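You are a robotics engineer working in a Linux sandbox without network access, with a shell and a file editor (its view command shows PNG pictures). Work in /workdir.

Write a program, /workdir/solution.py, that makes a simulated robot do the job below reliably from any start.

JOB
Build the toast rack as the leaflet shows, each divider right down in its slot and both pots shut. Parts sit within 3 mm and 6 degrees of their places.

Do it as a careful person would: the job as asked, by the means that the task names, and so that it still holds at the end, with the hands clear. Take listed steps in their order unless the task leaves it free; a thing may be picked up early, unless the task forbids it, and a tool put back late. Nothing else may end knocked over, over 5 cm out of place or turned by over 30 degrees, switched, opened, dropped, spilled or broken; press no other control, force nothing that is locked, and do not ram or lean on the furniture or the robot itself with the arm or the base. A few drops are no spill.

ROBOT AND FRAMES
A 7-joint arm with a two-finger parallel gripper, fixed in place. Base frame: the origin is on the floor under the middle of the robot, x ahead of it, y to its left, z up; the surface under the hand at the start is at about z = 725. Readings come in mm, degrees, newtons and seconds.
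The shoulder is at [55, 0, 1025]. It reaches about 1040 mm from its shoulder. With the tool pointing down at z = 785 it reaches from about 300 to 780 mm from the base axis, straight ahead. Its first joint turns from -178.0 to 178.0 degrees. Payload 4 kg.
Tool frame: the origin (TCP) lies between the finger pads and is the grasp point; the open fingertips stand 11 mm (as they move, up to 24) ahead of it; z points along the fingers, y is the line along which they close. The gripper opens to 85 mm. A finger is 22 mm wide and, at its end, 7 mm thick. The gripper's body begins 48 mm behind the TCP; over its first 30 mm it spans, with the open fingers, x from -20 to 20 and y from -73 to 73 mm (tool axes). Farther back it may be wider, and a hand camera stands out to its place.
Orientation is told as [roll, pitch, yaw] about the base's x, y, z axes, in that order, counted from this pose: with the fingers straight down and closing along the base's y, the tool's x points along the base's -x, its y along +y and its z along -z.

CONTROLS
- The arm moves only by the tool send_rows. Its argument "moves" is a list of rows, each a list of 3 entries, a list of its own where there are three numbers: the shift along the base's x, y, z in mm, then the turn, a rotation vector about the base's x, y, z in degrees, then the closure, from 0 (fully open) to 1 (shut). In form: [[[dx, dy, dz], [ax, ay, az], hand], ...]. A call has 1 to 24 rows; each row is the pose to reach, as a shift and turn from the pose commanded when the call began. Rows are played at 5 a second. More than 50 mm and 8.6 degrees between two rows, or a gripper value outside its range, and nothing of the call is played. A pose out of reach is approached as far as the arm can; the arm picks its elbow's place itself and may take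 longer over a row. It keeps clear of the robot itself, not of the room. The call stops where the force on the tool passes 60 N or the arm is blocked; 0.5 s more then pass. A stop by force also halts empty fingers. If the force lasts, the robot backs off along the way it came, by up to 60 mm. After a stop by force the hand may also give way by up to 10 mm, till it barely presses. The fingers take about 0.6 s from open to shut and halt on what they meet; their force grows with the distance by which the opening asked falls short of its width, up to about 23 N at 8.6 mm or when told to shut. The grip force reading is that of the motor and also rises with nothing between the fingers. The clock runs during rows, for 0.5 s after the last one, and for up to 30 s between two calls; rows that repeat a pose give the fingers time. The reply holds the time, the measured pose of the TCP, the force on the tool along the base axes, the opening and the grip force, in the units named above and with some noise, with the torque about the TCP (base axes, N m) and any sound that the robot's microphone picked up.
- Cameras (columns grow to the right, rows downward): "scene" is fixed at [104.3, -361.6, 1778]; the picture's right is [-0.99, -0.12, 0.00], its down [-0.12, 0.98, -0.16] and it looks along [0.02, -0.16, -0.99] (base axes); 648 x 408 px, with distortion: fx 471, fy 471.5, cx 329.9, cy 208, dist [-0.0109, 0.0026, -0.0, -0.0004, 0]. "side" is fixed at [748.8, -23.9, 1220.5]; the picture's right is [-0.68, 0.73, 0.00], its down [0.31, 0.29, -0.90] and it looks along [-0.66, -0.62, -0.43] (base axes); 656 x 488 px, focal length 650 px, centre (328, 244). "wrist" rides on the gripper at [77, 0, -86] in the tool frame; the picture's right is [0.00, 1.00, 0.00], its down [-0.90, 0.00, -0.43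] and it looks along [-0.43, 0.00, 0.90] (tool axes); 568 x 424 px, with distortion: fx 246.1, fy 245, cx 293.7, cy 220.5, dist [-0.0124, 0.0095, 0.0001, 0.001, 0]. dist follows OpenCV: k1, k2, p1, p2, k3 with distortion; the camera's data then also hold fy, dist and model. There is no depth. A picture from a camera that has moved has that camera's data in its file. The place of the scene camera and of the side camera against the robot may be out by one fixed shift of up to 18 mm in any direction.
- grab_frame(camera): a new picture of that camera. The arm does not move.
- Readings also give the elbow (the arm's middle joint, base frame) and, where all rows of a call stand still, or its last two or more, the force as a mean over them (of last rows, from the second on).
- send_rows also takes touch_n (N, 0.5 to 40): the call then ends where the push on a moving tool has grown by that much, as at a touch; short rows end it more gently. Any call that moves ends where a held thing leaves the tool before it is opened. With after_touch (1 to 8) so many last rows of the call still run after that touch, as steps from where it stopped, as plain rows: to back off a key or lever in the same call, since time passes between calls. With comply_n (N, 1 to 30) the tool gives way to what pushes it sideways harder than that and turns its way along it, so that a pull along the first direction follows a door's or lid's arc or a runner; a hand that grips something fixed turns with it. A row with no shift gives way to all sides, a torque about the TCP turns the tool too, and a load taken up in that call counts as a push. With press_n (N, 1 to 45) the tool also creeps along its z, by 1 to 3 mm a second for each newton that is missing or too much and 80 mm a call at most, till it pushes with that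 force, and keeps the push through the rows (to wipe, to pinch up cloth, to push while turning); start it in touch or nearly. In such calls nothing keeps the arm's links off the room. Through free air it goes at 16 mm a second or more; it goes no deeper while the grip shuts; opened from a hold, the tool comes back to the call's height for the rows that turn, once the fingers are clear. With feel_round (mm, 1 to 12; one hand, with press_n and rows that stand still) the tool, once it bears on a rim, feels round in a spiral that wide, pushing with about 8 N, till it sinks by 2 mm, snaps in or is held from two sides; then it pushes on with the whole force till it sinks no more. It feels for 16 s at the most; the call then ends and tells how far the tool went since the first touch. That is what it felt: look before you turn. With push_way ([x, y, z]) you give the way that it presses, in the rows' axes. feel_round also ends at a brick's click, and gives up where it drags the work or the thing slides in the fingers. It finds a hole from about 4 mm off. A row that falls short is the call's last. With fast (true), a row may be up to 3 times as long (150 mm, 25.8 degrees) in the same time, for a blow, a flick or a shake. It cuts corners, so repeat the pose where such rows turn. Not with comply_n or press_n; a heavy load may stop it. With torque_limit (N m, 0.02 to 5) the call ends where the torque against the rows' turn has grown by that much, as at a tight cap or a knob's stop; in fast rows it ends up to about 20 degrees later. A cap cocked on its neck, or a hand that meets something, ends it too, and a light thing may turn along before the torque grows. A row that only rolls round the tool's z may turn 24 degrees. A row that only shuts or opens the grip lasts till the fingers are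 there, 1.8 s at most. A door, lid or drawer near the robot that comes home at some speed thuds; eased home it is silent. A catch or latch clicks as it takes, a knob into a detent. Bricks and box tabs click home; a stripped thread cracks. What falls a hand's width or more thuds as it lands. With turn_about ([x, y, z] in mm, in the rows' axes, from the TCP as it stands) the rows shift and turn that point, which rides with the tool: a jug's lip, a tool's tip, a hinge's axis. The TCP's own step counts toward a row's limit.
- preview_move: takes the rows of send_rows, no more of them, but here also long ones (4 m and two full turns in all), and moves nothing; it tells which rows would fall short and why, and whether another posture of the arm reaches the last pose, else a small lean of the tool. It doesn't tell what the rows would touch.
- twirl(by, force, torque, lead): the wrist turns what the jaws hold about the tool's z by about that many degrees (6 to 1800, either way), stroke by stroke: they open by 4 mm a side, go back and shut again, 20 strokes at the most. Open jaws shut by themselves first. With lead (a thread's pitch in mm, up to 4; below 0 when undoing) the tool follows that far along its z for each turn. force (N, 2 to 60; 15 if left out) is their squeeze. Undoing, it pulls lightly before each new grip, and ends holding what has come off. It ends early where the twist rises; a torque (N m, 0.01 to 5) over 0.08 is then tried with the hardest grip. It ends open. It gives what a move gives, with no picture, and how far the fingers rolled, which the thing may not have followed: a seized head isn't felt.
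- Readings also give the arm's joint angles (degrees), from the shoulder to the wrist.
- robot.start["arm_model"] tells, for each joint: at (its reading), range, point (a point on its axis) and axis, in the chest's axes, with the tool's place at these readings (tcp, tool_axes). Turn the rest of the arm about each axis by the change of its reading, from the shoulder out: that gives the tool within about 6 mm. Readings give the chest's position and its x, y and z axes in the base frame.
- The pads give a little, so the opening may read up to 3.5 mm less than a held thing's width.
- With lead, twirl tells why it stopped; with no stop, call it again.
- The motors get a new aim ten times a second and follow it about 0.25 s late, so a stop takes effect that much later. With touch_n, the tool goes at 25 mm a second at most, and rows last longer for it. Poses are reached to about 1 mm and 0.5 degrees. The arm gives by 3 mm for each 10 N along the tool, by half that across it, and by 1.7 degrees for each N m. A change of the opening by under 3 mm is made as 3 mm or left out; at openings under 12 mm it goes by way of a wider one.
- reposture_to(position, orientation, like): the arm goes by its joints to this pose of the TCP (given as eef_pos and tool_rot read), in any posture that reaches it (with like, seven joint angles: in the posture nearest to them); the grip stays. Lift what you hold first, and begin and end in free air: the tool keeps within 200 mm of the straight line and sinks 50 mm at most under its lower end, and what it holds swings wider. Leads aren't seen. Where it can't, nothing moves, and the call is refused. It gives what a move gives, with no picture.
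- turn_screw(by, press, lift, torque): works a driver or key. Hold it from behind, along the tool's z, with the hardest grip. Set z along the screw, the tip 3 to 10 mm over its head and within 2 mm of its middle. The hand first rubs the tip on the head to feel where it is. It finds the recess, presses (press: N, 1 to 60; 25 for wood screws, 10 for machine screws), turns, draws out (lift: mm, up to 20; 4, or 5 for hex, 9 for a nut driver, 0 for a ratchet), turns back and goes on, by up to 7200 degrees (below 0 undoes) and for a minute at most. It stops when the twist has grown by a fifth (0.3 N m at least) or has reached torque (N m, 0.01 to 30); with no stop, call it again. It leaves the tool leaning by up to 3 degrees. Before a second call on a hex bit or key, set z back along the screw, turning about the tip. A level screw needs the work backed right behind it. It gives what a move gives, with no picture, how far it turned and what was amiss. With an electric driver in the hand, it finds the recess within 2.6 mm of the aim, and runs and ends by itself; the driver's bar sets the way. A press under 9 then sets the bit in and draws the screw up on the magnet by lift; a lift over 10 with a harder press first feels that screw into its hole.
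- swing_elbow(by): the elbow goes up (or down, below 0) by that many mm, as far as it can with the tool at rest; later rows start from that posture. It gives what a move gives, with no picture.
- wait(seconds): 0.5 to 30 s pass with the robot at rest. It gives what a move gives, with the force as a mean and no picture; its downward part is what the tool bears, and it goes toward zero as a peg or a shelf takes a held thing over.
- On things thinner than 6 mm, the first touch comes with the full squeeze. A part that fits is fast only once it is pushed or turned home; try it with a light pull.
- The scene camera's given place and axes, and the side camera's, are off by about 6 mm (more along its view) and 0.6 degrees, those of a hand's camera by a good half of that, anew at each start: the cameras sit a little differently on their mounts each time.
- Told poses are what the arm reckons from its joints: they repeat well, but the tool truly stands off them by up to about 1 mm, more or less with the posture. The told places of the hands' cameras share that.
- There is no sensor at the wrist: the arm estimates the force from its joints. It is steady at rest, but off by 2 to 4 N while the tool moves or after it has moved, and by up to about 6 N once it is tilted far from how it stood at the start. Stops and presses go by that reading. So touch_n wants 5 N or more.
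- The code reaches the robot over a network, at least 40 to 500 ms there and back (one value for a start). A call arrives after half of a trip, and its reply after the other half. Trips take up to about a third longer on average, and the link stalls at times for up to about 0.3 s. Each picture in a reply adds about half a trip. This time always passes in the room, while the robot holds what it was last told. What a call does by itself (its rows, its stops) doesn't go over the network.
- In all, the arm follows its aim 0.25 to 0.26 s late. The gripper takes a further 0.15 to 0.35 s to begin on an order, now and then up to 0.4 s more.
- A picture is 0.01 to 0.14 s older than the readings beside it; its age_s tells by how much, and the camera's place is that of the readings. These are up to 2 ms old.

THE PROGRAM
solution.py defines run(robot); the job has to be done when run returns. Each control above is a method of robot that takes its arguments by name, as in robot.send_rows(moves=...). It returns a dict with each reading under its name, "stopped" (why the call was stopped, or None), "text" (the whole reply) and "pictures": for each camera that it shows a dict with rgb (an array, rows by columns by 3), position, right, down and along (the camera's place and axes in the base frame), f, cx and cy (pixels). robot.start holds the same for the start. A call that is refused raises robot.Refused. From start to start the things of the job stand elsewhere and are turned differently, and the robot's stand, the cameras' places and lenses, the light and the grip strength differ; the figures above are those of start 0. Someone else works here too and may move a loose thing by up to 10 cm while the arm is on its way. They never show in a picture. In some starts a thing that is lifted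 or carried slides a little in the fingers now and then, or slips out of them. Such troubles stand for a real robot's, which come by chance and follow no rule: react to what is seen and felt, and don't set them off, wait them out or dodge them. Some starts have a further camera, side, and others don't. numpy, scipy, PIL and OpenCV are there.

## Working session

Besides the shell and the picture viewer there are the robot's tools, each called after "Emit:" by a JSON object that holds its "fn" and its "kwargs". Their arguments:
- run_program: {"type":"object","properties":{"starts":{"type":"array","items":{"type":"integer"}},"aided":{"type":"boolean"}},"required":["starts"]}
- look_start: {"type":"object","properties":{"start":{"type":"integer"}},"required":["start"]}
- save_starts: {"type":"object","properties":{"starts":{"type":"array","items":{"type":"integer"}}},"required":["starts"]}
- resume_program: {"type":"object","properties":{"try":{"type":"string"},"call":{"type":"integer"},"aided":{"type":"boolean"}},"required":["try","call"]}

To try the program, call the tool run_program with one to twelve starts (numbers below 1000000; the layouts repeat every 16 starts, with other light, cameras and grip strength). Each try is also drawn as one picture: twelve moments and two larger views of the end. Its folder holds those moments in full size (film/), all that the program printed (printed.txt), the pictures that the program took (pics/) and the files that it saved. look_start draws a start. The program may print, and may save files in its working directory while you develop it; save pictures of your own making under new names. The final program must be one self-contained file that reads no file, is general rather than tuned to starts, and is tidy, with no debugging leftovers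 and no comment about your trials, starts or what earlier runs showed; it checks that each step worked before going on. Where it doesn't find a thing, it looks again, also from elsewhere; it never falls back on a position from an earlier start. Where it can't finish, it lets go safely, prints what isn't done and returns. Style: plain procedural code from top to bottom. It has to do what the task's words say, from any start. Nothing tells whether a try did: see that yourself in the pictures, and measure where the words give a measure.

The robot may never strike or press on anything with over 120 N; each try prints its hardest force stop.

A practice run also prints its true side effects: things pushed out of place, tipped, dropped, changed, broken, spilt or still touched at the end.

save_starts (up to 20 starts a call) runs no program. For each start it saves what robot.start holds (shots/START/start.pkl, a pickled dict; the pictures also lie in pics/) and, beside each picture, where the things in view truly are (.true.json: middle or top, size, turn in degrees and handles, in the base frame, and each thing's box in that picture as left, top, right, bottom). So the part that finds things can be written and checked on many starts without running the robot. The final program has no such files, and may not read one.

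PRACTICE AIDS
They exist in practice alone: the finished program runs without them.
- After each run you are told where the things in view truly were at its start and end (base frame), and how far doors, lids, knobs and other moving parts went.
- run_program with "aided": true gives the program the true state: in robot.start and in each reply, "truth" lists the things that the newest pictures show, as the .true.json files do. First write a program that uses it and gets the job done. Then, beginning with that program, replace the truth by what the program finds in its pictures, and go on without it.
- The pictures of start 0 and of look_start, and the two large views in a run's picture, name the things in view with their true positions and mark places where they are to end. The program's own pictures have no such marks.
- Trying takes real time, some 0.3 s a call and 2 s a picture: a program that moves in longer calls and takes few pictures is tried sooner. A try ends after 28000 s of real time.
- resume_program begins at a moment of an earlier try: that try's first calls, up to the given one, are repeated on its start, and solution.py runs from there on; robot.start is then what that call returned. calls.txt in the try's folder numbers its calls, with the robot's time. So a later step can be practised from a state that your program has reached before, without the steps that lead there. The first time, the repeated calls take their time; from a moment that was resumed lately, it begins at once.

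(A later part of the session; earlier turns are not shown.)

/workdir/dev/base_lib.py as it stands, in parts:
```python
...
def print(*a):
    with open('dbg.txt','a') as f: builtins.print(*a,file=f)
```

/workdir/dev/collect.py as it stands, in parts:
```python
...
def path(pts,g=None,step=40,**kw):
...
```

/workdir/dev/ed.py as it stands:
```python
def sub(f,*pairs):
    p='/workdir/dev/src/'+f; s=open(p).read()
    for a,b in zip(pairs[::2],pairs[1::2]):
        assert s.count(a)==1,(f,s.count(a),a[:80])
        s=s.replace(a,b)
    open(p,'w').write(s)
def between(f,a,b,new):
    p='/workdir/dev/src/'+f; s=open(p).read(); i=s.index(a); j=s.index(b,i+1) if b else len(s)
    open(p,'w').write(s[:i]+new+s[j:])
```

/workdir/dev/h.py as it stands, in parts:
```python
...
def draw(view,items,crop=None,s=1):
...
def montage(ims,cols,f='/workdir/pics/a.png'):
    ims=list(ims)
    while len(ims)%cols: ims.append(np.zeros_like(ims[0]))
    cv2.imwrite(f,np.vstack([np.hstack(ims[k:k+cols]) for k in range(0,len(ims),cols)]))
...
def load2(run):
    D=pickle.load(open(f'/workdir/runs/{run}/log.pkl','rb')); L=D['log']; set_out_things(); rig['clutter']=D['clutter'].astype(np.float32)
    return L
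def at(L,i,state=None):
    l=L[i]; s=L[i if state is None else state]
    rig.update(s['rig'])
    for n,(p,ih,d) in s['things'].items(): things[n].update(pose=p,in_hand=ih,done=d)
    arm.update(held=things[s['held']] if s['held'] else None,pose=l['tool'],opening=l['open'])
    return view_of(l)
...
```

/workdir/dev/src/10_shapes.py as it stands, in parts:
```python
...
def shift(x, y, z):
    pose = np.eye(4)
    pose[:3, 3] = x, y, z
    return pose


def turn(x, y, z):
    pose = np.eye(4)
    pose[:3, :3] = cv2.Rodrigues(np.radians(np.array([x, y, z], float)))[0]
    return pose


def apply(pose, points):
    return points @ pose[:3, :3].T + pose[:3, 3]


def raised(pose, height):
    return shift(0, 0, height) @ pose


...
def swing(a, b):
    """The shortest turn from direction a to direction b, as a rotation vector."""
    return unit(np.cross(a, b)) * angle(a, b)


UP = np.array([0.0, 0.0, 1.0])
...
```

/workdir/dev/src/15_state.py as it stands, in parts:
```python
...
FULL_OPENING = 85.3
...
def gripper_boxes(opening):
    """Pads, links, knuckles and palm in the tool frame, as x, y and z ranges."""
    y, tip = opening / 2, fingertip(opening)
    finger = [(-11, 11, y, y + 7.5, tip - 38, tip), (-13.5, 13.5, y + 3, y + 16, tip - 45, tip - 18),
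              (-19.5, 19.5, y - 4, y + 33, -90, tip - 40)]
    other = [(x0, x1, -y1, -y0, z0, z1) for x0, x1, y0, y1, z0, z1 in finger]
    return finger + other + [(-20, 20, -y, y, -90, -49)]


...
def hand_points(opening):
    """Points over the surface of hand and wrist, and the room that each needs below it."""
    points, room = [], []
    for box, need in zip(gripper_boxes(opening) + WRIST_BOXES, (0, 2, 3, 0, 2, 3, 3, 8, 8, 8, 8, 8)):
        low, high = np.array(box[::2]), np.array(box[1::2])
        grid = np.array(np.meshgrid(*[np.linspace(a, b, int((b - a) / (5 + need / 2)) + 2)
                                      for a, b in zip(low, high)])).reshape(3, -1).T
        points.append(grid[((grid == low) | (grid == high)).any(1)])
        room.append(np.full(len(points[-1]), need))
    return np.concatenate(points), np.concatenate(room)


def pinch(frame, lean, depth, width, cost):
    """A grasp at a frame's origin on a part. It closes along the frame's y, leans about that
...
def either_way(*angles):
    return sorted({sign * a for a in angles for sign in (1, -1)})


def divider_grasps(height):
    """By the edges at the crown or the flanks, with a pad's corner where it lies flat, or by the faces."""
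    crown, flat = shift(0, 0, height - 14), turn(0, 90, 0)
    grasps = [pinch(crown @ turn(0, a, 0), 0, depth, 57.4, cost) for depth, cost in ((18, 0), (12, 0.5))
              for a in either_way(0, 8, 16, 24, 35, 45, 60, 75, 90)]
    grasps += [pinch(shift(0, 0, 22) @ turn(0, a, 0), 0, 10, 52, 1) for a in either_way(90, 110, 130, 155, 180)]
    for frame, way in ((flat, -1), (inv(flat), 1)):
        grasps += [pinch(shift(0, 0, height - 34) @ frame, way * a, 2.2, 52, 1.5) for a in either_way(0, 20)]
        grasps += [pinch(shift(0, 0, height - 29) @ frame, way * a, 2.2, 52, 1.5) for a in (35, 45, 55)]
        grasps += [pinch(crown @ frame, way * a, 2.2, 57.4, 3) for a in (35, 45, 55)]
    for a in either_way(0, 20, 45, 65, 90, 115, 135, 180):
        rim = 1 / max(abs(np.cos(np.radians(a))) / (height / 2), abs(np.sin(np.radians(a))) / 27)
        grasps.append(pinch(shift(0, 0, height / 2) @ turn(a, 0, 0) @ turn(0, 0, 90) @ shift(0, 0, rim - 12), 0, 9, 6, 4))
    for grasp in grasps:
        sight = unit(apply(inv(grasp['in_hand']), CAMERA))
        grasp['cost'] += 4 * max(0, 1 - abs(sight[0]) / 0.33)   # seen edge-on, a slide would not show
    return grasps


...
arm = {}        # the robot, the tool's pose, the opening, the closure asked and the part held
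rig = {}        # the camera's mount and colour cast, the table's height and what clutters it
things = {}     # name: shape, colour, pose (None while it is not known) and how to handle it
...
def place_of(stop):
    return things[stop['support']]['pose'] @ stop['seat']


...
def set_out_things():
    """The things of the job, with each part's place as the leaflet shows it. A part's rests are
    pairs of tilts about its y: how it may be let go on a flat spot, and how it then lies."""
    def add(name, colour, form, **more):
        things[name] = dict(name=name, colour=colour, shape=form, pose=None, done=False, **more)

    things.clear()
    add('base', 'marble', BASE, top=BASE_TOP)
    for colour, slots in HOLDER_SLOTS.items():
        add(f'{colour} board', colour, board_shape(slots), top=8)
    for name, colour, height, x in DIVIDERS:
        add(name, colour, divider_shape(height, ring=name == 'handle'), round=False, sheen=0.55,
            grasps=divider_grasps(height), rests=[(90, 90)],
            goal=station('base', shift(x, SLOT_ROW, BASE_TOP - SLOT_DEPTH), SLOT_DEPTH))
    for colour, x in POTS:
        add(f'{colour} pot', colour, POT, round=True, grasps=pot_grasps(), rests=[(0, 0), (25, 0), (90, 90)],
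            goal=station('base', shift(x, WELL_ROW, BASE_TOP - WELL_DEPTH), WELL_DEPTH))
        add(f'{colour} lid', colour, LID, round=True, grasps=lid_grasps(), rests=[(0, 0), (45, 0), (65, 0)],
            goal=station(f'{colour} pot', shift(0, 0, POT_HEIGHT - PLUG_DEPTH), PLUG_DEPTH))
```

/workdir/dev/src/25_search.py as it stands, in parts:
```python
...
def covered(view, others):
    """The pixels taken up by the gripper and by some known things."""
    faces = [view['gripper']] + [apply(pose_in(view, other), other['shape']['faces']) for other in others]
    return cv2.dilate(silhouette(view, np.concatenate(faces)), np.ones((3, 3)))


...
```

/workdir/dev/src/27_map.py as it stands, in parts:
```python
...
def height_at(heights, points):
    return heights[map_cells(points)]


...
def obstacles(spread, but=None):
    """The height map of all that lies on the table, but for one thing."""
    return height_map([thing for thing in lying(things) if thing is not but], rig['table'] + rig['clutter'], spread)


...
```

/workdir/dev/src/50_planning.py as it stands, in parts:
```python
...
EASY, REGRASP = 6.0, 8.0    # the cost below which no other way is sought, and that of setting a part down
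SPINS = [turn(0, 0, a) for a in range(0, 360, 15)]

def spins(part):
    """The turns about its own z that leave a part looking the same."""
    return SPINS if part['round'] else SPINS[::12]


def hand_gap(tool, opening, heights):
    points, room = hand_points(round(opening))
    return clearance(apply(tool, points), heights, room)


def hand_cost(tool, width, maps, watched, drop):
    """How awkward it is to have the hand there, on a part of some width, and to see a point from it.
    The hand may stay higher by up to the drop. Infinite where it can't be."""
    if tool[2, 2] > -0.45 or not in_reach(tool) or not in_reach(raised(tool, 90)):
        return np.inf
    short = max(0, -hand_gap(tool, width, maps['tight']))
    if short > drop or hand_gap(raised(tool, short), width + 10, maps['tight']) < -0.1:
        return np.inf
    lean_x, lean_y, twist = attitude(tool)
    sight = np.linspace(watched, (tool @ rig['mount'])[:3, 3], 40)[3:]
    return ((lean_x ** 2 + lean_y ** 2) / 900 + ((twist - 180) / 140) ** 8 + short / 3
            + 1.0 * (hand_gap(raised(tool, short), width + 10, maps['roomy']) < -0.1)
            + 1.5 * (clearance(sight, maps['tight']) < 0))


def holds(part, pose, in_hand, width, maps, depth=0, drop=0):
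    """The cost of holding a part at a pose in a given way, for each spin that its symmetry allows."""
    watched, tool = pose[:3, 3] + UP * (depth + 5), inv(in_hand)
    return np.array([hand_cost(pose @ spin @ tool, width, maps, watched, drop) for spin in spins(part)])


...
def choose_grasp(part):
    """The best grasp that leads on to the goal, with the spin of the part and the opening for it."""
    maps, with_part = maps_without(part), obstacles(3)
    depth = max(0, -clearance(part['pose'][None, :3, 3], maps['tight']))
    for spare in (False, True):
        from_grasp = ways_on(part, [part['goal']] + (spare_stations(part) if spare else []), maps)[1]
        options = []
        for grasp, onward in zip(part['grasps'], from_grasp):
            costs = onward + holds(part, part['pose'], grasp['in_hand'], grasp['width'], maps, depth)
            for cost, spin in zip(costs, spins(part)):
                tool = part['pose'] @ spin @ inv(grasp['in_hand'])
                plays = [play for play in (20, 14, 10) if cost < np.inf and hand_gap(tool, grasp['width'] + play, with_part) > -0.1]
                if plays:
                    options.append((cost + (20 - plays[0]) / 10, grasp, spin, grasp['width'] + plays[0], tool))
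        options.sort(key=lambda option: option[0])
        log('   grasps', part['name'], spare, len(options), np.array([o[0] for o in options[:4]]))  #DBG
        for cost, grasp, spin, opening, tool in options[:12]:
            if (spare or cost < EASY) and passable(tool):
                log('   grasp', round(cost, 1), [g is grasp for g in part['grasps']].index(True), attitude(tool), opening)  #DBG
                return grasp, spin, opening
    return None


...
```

View /workdir/pics/a.png

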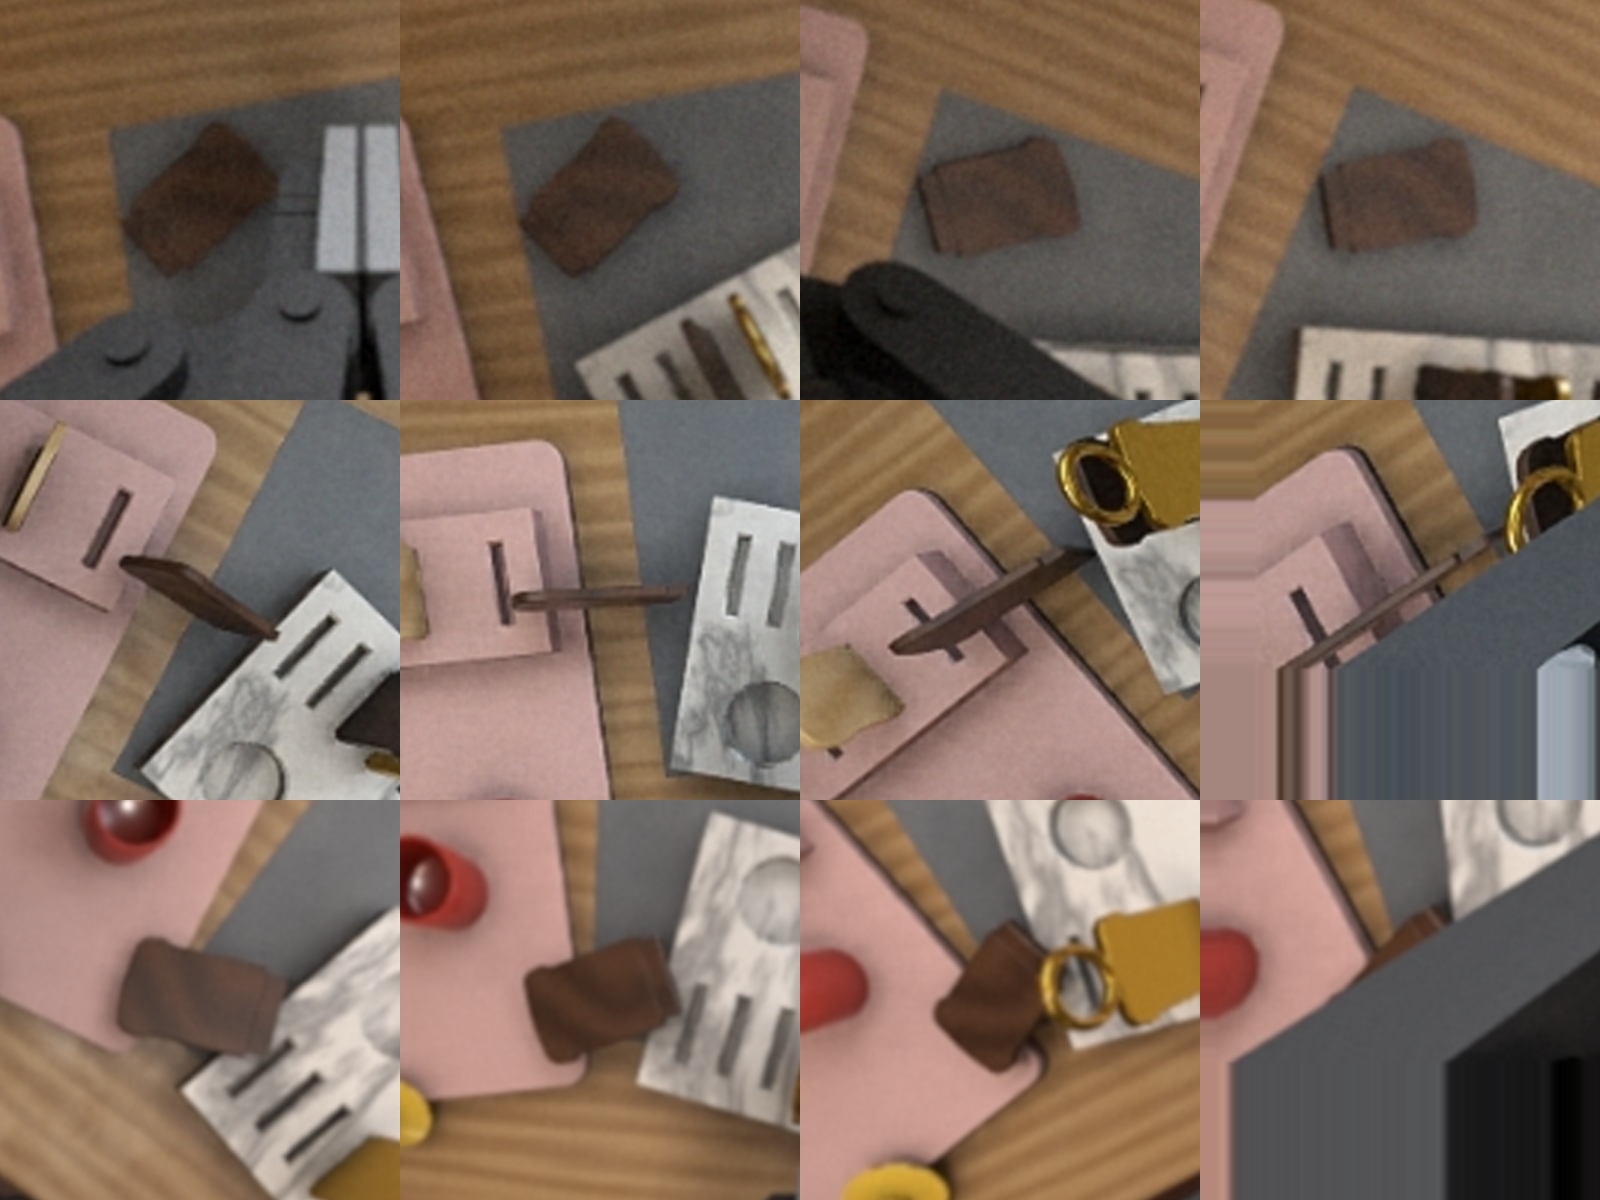

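```bash
cd /workdir/dev; cat > z6.py <<'E'
from h import *
L=load2('014_start13'); ims=[]
for o in (0,16,46,57,77,85):
    i=min(range(len(L)),key=lambda k:abs(L[k]['open']-o)); v=at(L,i); im=draw(v,[]); im=np.clip(im*1.6,0,255).astype(np.uint8)
    cs,_=cv2.findContours(covered(v,[]),cv2.RETR_LIST,cv2.CHAIN_APPROX_NONE); cv2.drawContours(im,cs,-1,(0,255,0),1); cv2.putText(im,str(L[i]['open']),(5,20),0,.7,(0,255,255),2); ims.append(im[150:] if 0 else im)
montage(ims,3)
E
python z6.py
```

```text
(no output)
```

View /workdir/pics/a.png

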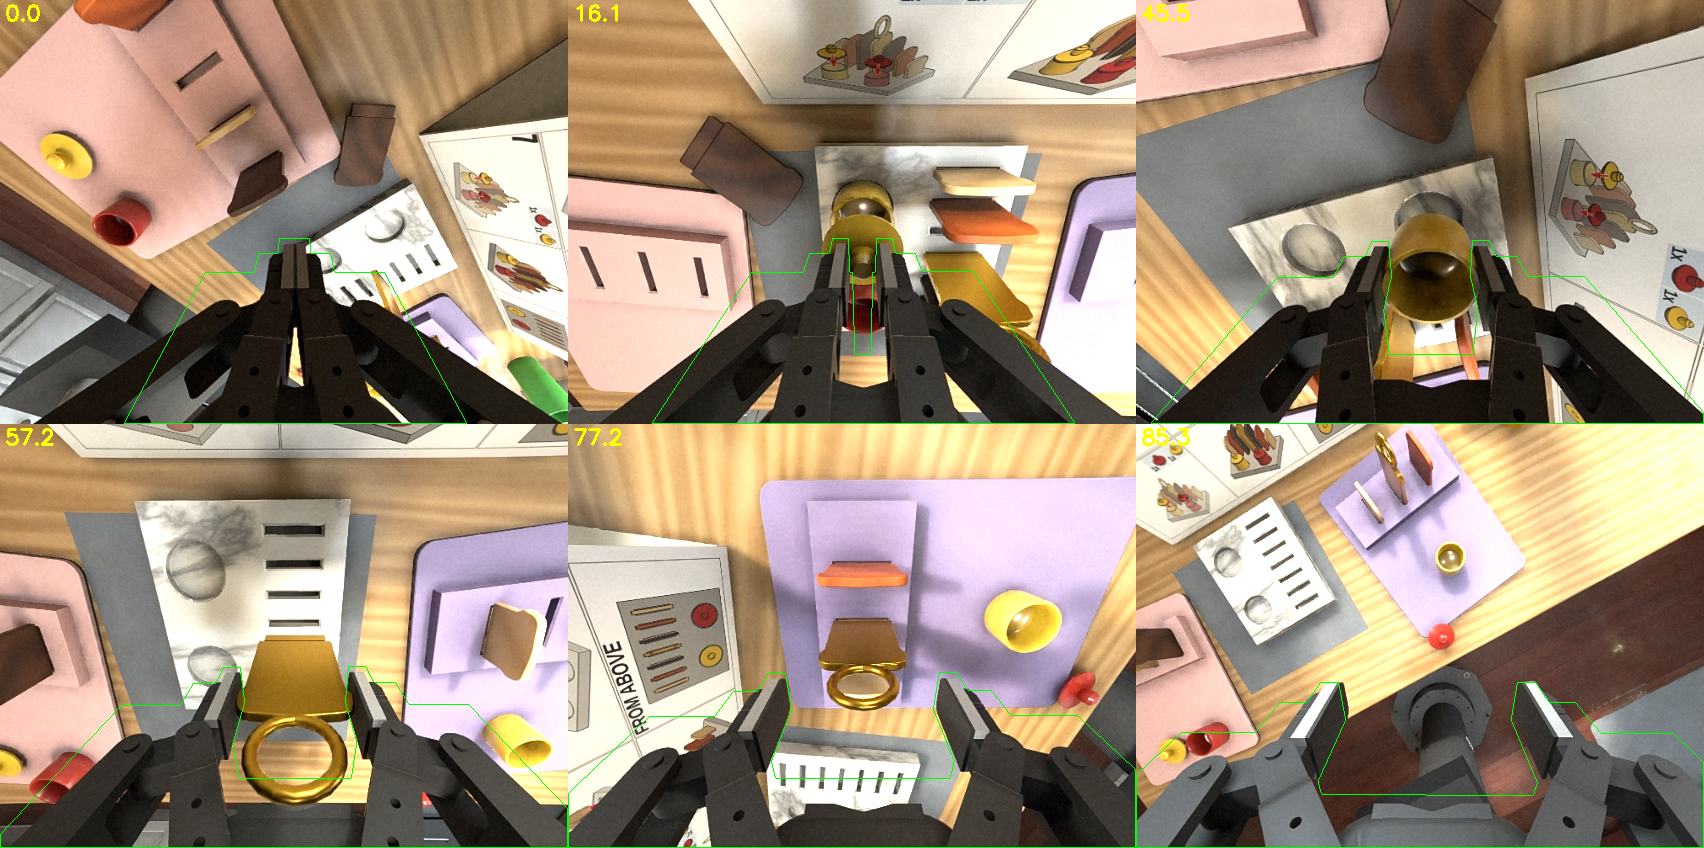

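```bash
cd /workdir/dev; python - <<'E'
from ed import *
sub('15_state.py',"""              (-19.5, 19.5, y - 4, y + 33, -90, tip - 40)]""","""              (-19.5, 19.5, y - 4, y + 33, -90, tip - 40), (-8, 8, y, 64, -90, tip - 55)]""",
"(0, 2, 3, 0, 2, 3, 3, 8, 8, 8, 8, 8)","(0, 2, 3, 3) * 2 + (3,) + (8,) * 5",
"rests=[(90, 90)],","rests=[(90, 90), (55, 90), (125, 90)],",
"""        grasps += [pinch(crown @ frame, way * a, 2.2, 57.4, 3) for a in (35, 45, 55)]
""","""        grasps += [pinch(crown @ frame, way * a, 2.2, 57.4, 3) for a in (-20, 0, 20, 35, 45, 55)]
        grasps += [pinch(shift(0, 0, 18) @ frame, way * a, 2.2, 52, 4) for a in either_way(0, 20, 35)]
        if height < 75:
            grasps += [pinch(shift(0, 0, height / 2) @ frame @ turn(0, 0, 90), a, 2.2, height, 4) for a in either_way(0, 25)]
""")
E
cat > t12.py <<'E'
from h import *
from scipy.optimize import linprog
import h
h.passable=lambda e: True
rng=np.random.default_rng(int(sys.argv[1])); N=int(sys.argv[2]); import os
runs=[os.path.basename(d) for g in ('013','014') for d in sorted(glob.glob('/workdir/runs/'+g+'*'))]
S=[]
for run in runs:
    L=load2(run); seen=set(); cl=rig['clutter'].astype(np.uint16)
    for l in L:
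        if l['held'] and l['held'] not in seen and not things[l['held']]['round']: seen.add(l['held']); S.append((run,{k:l[k] for k in ('rig','things','held')},cl))
res=[]; bad=[]
for _ in range(N):
    run,l,cl=S[rng.integers(len(S))]; set_out_things(); rig.update(l['rig']); rig['clutter']=cl.astype(np.float32); arm['held']=None
    for n,(p,ih,d) in l['things'].items(): things[n].update(pose=p,done=d)
    p=things[l['held']]; a,b=p['pose'][:3,3],place_of(p['goal'])[:3,3]; H=obstacles(1,p)
    for k in range(50):
        c=a+(b-a)*rng.random()+rng.normal(size=3)*35; R=turn(0,0,rng.random()*360)@turn(0,90,0)@shift(*-p['shape']['middle'])
        P=apply(R,p['shape']['skin'][::4]); hh=height_at(H,P+[c[0],c[1],0])
        r=linprog([0,0,1],A_ub=-np.c_[P[:,:2],np.ones(len(P))],b_ub=-(hh-P[:,2]),bounds=[(None,None)]*3)
        if r.success and np.hypot(*r.x[:2])<0.6 and r.x[2]<rig['table']+40: break
    p['pose']=shift(c[0],c[1],r.x[2])@turn(*swing(UP,np.array([-r.x[0],-r.x[1],1])))@R
    ch=choose_grasp(p); res.append(ch is None)
    if ch is None:
        bad.append((run,l,cl,p['pose']))
print(np.mean(res),len(res)); pickle.dump(bad,open(f'bad{sys.argv[1]}.pkl','wb'))
E
python - <<'E'
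from ed import *
sub('50_planning.py',"""            costs = onward + holds(part, part['pose'], grasp['in_hand'], grasp['width'], maps, depth)
            for cost, spin in zip(costs, spins(part)):
                tool = part['pose'] @ spin @ inv(grasp['in_hand'])
                plays = [play for play in (20, 14, 10) if cost < np.inf and hand_gap(tool, grasp['width'] + play, with_part) > -0.1]
                if plays:
                    options.append((cost + (20 - plays[0]) / 10, grasp, spin, grasp['width'] + plays[0], tool))
        options.sort(key=lambda option: option[0])
""","""            costs = onward + holds(part, part['pose'], grasp['in_hand'], grasp['width'], maps, depth, SHALLOWER)
            for cost, spin in zip(costs, spins(part)):
                if cost < np.inf:
                    tool = part['pose'] @ spin @ inv(grasp['in_hand'])
                    tool = raised(tool, max(0, -hand_gap(tool, grasp['width'], maps['tight'])))
                    options += [(cost + (20 - play) / 8, grasp, spin, grasp['width'] + play, tool) for play in (20, 14, 10, 7)
                                if grasp['width'] + play < FULL_OPENING
                                and hand_gap(tool, grasp['width'] + play, with_part) > -0.1][:1]
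        options.sort(key=lambda option: option[0])
""","SPINS = [turn","SHALLOWER = 2.0             # by how much a grasp may stay higher where the ground is in the way\nSPINS = [turn",
"""    if short > drop or hand_gap(raised(tool, short), width + 10, maps['tight']) < -0.1:""","""    if short > drop or hand_gap(raised(tool, short), width + 7, maps['tight']) < -0.1:""")
E
export OMP_NUM_THREADS=1 OPENBLAS_NUM_THREADS=1; time (python t12.py 1 60 & python t12.py 2 60; wait)
```

```text
0.03333333333333333 60Traceback (most recent call last):
  File "/workdir/dev/t12.py", line 1, in <module>
    from h import *
  File "/workdir/dev/h.py", line 4, in <module>
    if os.path.exists("/workdir/pics/a.png"): os.remove("/workdir/pics/a.png")
                                              ~~~~~~~~~^^^^^^^^^^^^^^^^^^^^^^^
FileNotFoundError: [Errno 2] No such file or directory: '/workdir/pics/a.png'

real	8m14.731s
user	7m58.947s
sys	0m12.964s
```

```bash
cd /workdir; sed -i 's|^if os.path.exists("/workdir/pics/a.png"): os.remove("/workdir/pics/a.png")|os.system("rm -f /workdir/pics/a.png")|' dev/h.py; show(){ awk -F'[][]' -v a=$2 -v b=$3 '$2>=a && $2<=b' runs/$1/dbg.txt | cut -c1-230 | grep -v 'confirm .*board\|confirm base\|unwound\|grasps'; echo; }; show 014_start8 80 89; show 014_start13 123 130; show 014_start6 117 125; show 014_start6 158 161
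```

```text
[80]    grip 0.59 0.79 32 50 [-0.4  0.2 -0.5] [-0.4 -0.6  0. ] | [ 0.1  0.3 -1.5] [-0.5 -2.2  0.1] <[-0.2  1.7  1. ] t1:1> <[-0.4  1.6  1.9] t2:1>
[81]    grip 0.79 0.79 61 62 [ 0.1  0.3 -1.5] [-0.5 -2.1  0.1] | [ 0.2  0.3 -1.6] [-0.5 -2.1  0.1] <[-0.4  1.3  2.5] t0:1> <[-0.5  1.2  2.6] t0:1>
[82]    grip 0.78 0.78 63 63 [ 0.2  0.3 -1.5] [-0.5 -2.1  0.1] | [ 0.2  0.4 -1.6] [-0.4 -2.1  0.2] <[-0.4  1.3  2.4] t0:1> <[-0.5  1.2  2.5] t0:1>
[82]    place 1.0 base [75.  36.5  8.5] [0. 0. 1.] [  5.   -3.2 125. ]
[83]    grip 0.8 0.81 53 54 [ 0.1  0.3 -1.5] [-0.4 -2.2  0.1] | [ 0.2  0.4 -1.6] [-0.3 -2.3  0.2] <[-0.9  1.9  2. ] t0:1> <[-1.   1.9  2.1] t0:1>
[84]    grip 0.79 0.78 61 60 [ 0.1  0.3 -1.5] [-0.4 -2.1  0.1] | [ 0.2  0.3 -1.6] [-0.6 -2.  -0. ] <[-1.1  1.7  2. ] t0:1> <[-1.1  1.6  2.1] t0:1>
[84]    halt 814.7 stopped in row 10: the force on the tool changed by as much  [ 0.  -0.2 10.5] [-0.4, -0.2, -0.3] 
[84]    lowered 0.5 [ 0.  -0.2] 57.2
[85]    home 0.7 22 32 <[-1.3  1.3  1. ] t0:0> <[-1.3  1.2 -0.1] t2:0>
[85] -- right low divider False
[88]    inspect right low divider [ 287.  -443.8  765.3] [ 0. -0.  1.] 0.78 <[-2.   0.2  3.3] t2:0>
[88]    grasp 0.5 6 [ 14.2  -5.7 124.9] 77.4
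[89]    confirm right low divider [-1.1  0.7 -0.8] [ 1.  -0.9  0.1] 0.73 <[-1.4  0.4  2.4] t1:0>
[89]    gripped 57.2 57.4 [-0.4  0.  -0. ]
[89]    place 0.3 base [75.  36.5  8.5] [0. 0. 1.] [ 14.2  -7.3 125.2]

[123]    confirm yellow lid [-0.1 -0.1 -0. ] [0.2 0.1 0. ] 0.79 <[ 0.4 -0.3  1.1] t0:0>
[123]    gripped 16.1 16 [-0.6  0.  -0.7]
[123]    place 0.0 yellow pot [ 0.   0.  29.5] [0. 0. 1.] [ -0.1  -0.  178.6]
[124]    grip 0.65 0.69 33 34 [0.1 0.  0. ] [ 0.  -0.2  0. ] | [ 0.3  0.1 -0.1] [ 0.2 -0.4 -0. ] <[ 0.  -0.6  0.3] t0:0> <[ 0.  -0.7  0.5] t0:0>
[124]    confirm yellow pot [-0.1  0.3 -0. ] [ 0. -0.  0.] 0.35 <[-1.9  2.4 -0.1] t0:0>
[125]    grip 0.68 0.74 27 28 [0.2 0.1 0. ] [-0.   0.1 -0. ] | [ 0.6  0.1 -0.2] [ 0.1 -0.5 -0. ] <[ 0.1 -0.7  1. ] t0:0> <[ 0.1 -0.8  1.3] t0:0>
[125]    halt 1170.5 stopped in row 9: the force on the tool changed by as much a [ 0.5 -2.1 12.9] [0.3, 0.5, -0.2] 
[125]    lowered 2.9 [ 0.5 -2.1] 16.1
[126]    home 0.26 -10 30 <[-1.4  2.4 -0.2] t0:0> <[-0.5 -0.2  1.1] t0:0>
[126] -- yellow lid False
[129]    inspect yellow lid [  80.4 -652.1  779.1] [-0.  0.  1.] 0.8 <[-0.6 -0.1  1.1] t0:0>
[129]    grasp 0.0 4 [ -0.1  -0.1 182.8] 36
[130]    confirm yellow lid [-0.1 -0.2  0. ] [ 0.2  0.2 -0. ] 0.78 <[-0.7 -0.3  1.1] t0:0>
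[130]    gripped 16.1 16 [0.1 0.  0.1]
[130]    place 0.0 yellow pot [ 0.   0.  29.5] [0. 0. 1.] [ -0.1  -0.  178.7]

[117]    confirm left low divider [ 0.2 -0.1  0.1] [-0. -0.  0.] 0.81 <[-0.5  0.3  1. ] t97:96>
[117]    gripped 6.0 6 [0.1 0.  0.2]
[117]    place 13.4 purple board [48.  70.  11.5] [0. 0. 1.] [-45.   -0.4  25.5]
[118]    grip 0.74 0.8 17 19 [0. 0. 0.] [0.1 0.2 0.1] | [0.8 0.1 0.5] [ 0.3 -3.4  0.2] <[0.1 0.5 0.6] t0:0> <[ 0.  -1.1  1.7] t3:0>
[119]    grip 0.65 0.76 13 16 [0.  0.1 0. ] [ 0.1 -0.1  0.2] | [-0.2  0.1  0.1] [ 0.2 -2.9  0.2] <[-0.3  0.4  0.4] t0:0> <[-0.3 -1.2  2. ] t3:0>
[119]    halt 1152.9 stopped in row 7: the force on the tool changed by as much a [ 0.  -0.1 19. ] [-1.8, 1.0, 0.8] 
[119]    lowered 9.0 [ 0.  -0.1] 6.0
[119]    place 13.3 purple board [48.  70.  11.5] [0. 0. 1.] [-44.9  -0.7  25.8]
[120]    grip 0.75 0.81 17 19 [0.  0.1 0. ] [0.2 0.3 0.2] | [0.8 0.1 0.4] [ 0.2 -3.4  0. ] <[0.2 1.1 0.5] t1:0> <[ 0.2 -0.5  1.7] t3:0>
[121]    grip 0.69 0.82 14 19 [-0.  0.  0.] [ 0.  -0.2  0.3] | [-0.6  0.  -0. ] [ 0.1 -2.2  0.4] <[-0.1  1.   0.6] t1:0> <[-0.2 -0.4  2.1] t3:0>
[122]    grip 0.8 0.81 18 18 [-0.6  0.  -0. ] [ 0.1 -2.2  0.5] | [-0.3  0.   0.2] [ 0.1 -2.7  0.3] <[-0.3 -0.2  2.3] t0:2> <[-0.3 -0.5  2.2] t0:2>
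[122]    halt 1176.0 stopped in row 12: the force on the tool changed by as much  [-0.4 -0.8 11.5] [0.5, -0.7, 3.2] 
[122]    lowered 1.5 [-0.4 -0.8] 6.0
[122] -- left low divider False
[124]    halt 1193.0 None [-0.1  0.6 -0.4] [0.9, 0.1, -1.0] [-126.9, 78.1, -91.5, 31.3, -93.5, -97.0, 175.2]
[124]    halt 1194.1 None [  -7.3  -17.8 -108.1] [0.1, -0.8, 0.0] [-126.1, 79.3, -101.1, 30.3, -84.4, -100.9, 175.6]
[125]    inspect left low divider [-235.4 -655.2  765.2] [-0. -0.  1.] 0.9 <[ 0.6 -0.2  0.2] t0:0>
[125]    grasp 0.9 24 [ -0.1   8.  294.6] 77.4

[158]    confirm red lid [ 0.1 -0.3 -0.1] [-0.1  0.1 -0. ] 0.78 <[0.6 0.2 1.2] t0:0>
[158]    gripped 16.0 16 [ 0.2  0.  -0.6]
[158]    place 0.0 red pot [ 0.   0.  29.5] [0. 0. 1.] [ -0.   -0.1 174.4]
[159]    grip 0.63 0.67 45 47 [-0.   0.1  0.2] [-0.  0.  0.] | [-1.9 -0.   3.2] [-0.1 -0.1  0. ] <[-0.1  0.1  0.8] t0:0> <[-0.2  2.  -2.2] t0:0>
[159]    confirm red pot [-0.3 -0.   0. ] [-0. -0.  0.] 0.8 <[ 0.2 -0.1  0.5] t0:0>
[160]    grip 0.66 0.65 32 38 [0.1 0.  0.1] [0.  0.1 0. ] | [-1.8 -0.   3.2] [ 0.  -0.1  0. ] <[0.4 0.3 1.3] t0:0> <[ 0.4  2.3 -1.7] t0:0>
[161]    grip 0.61 0.61 36 36 [-1.8 -0.1  3. ] [ 0.  -0.1  0. ] | [-1.9 -0.   3.1] [0.1 0.1 0. ] <[-0.2  2.  -2.2] t0:0> <[-0.2  2.  -2.2] t0:0>
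[161]    halt 1552.0 stopped in row 10: the force on the tool changed by as much  [0.8 0.3 8.3] [0.8, 0.7, -0.6] 
[161]    lowered -1.7 [0.8 0.3] 16.0
```

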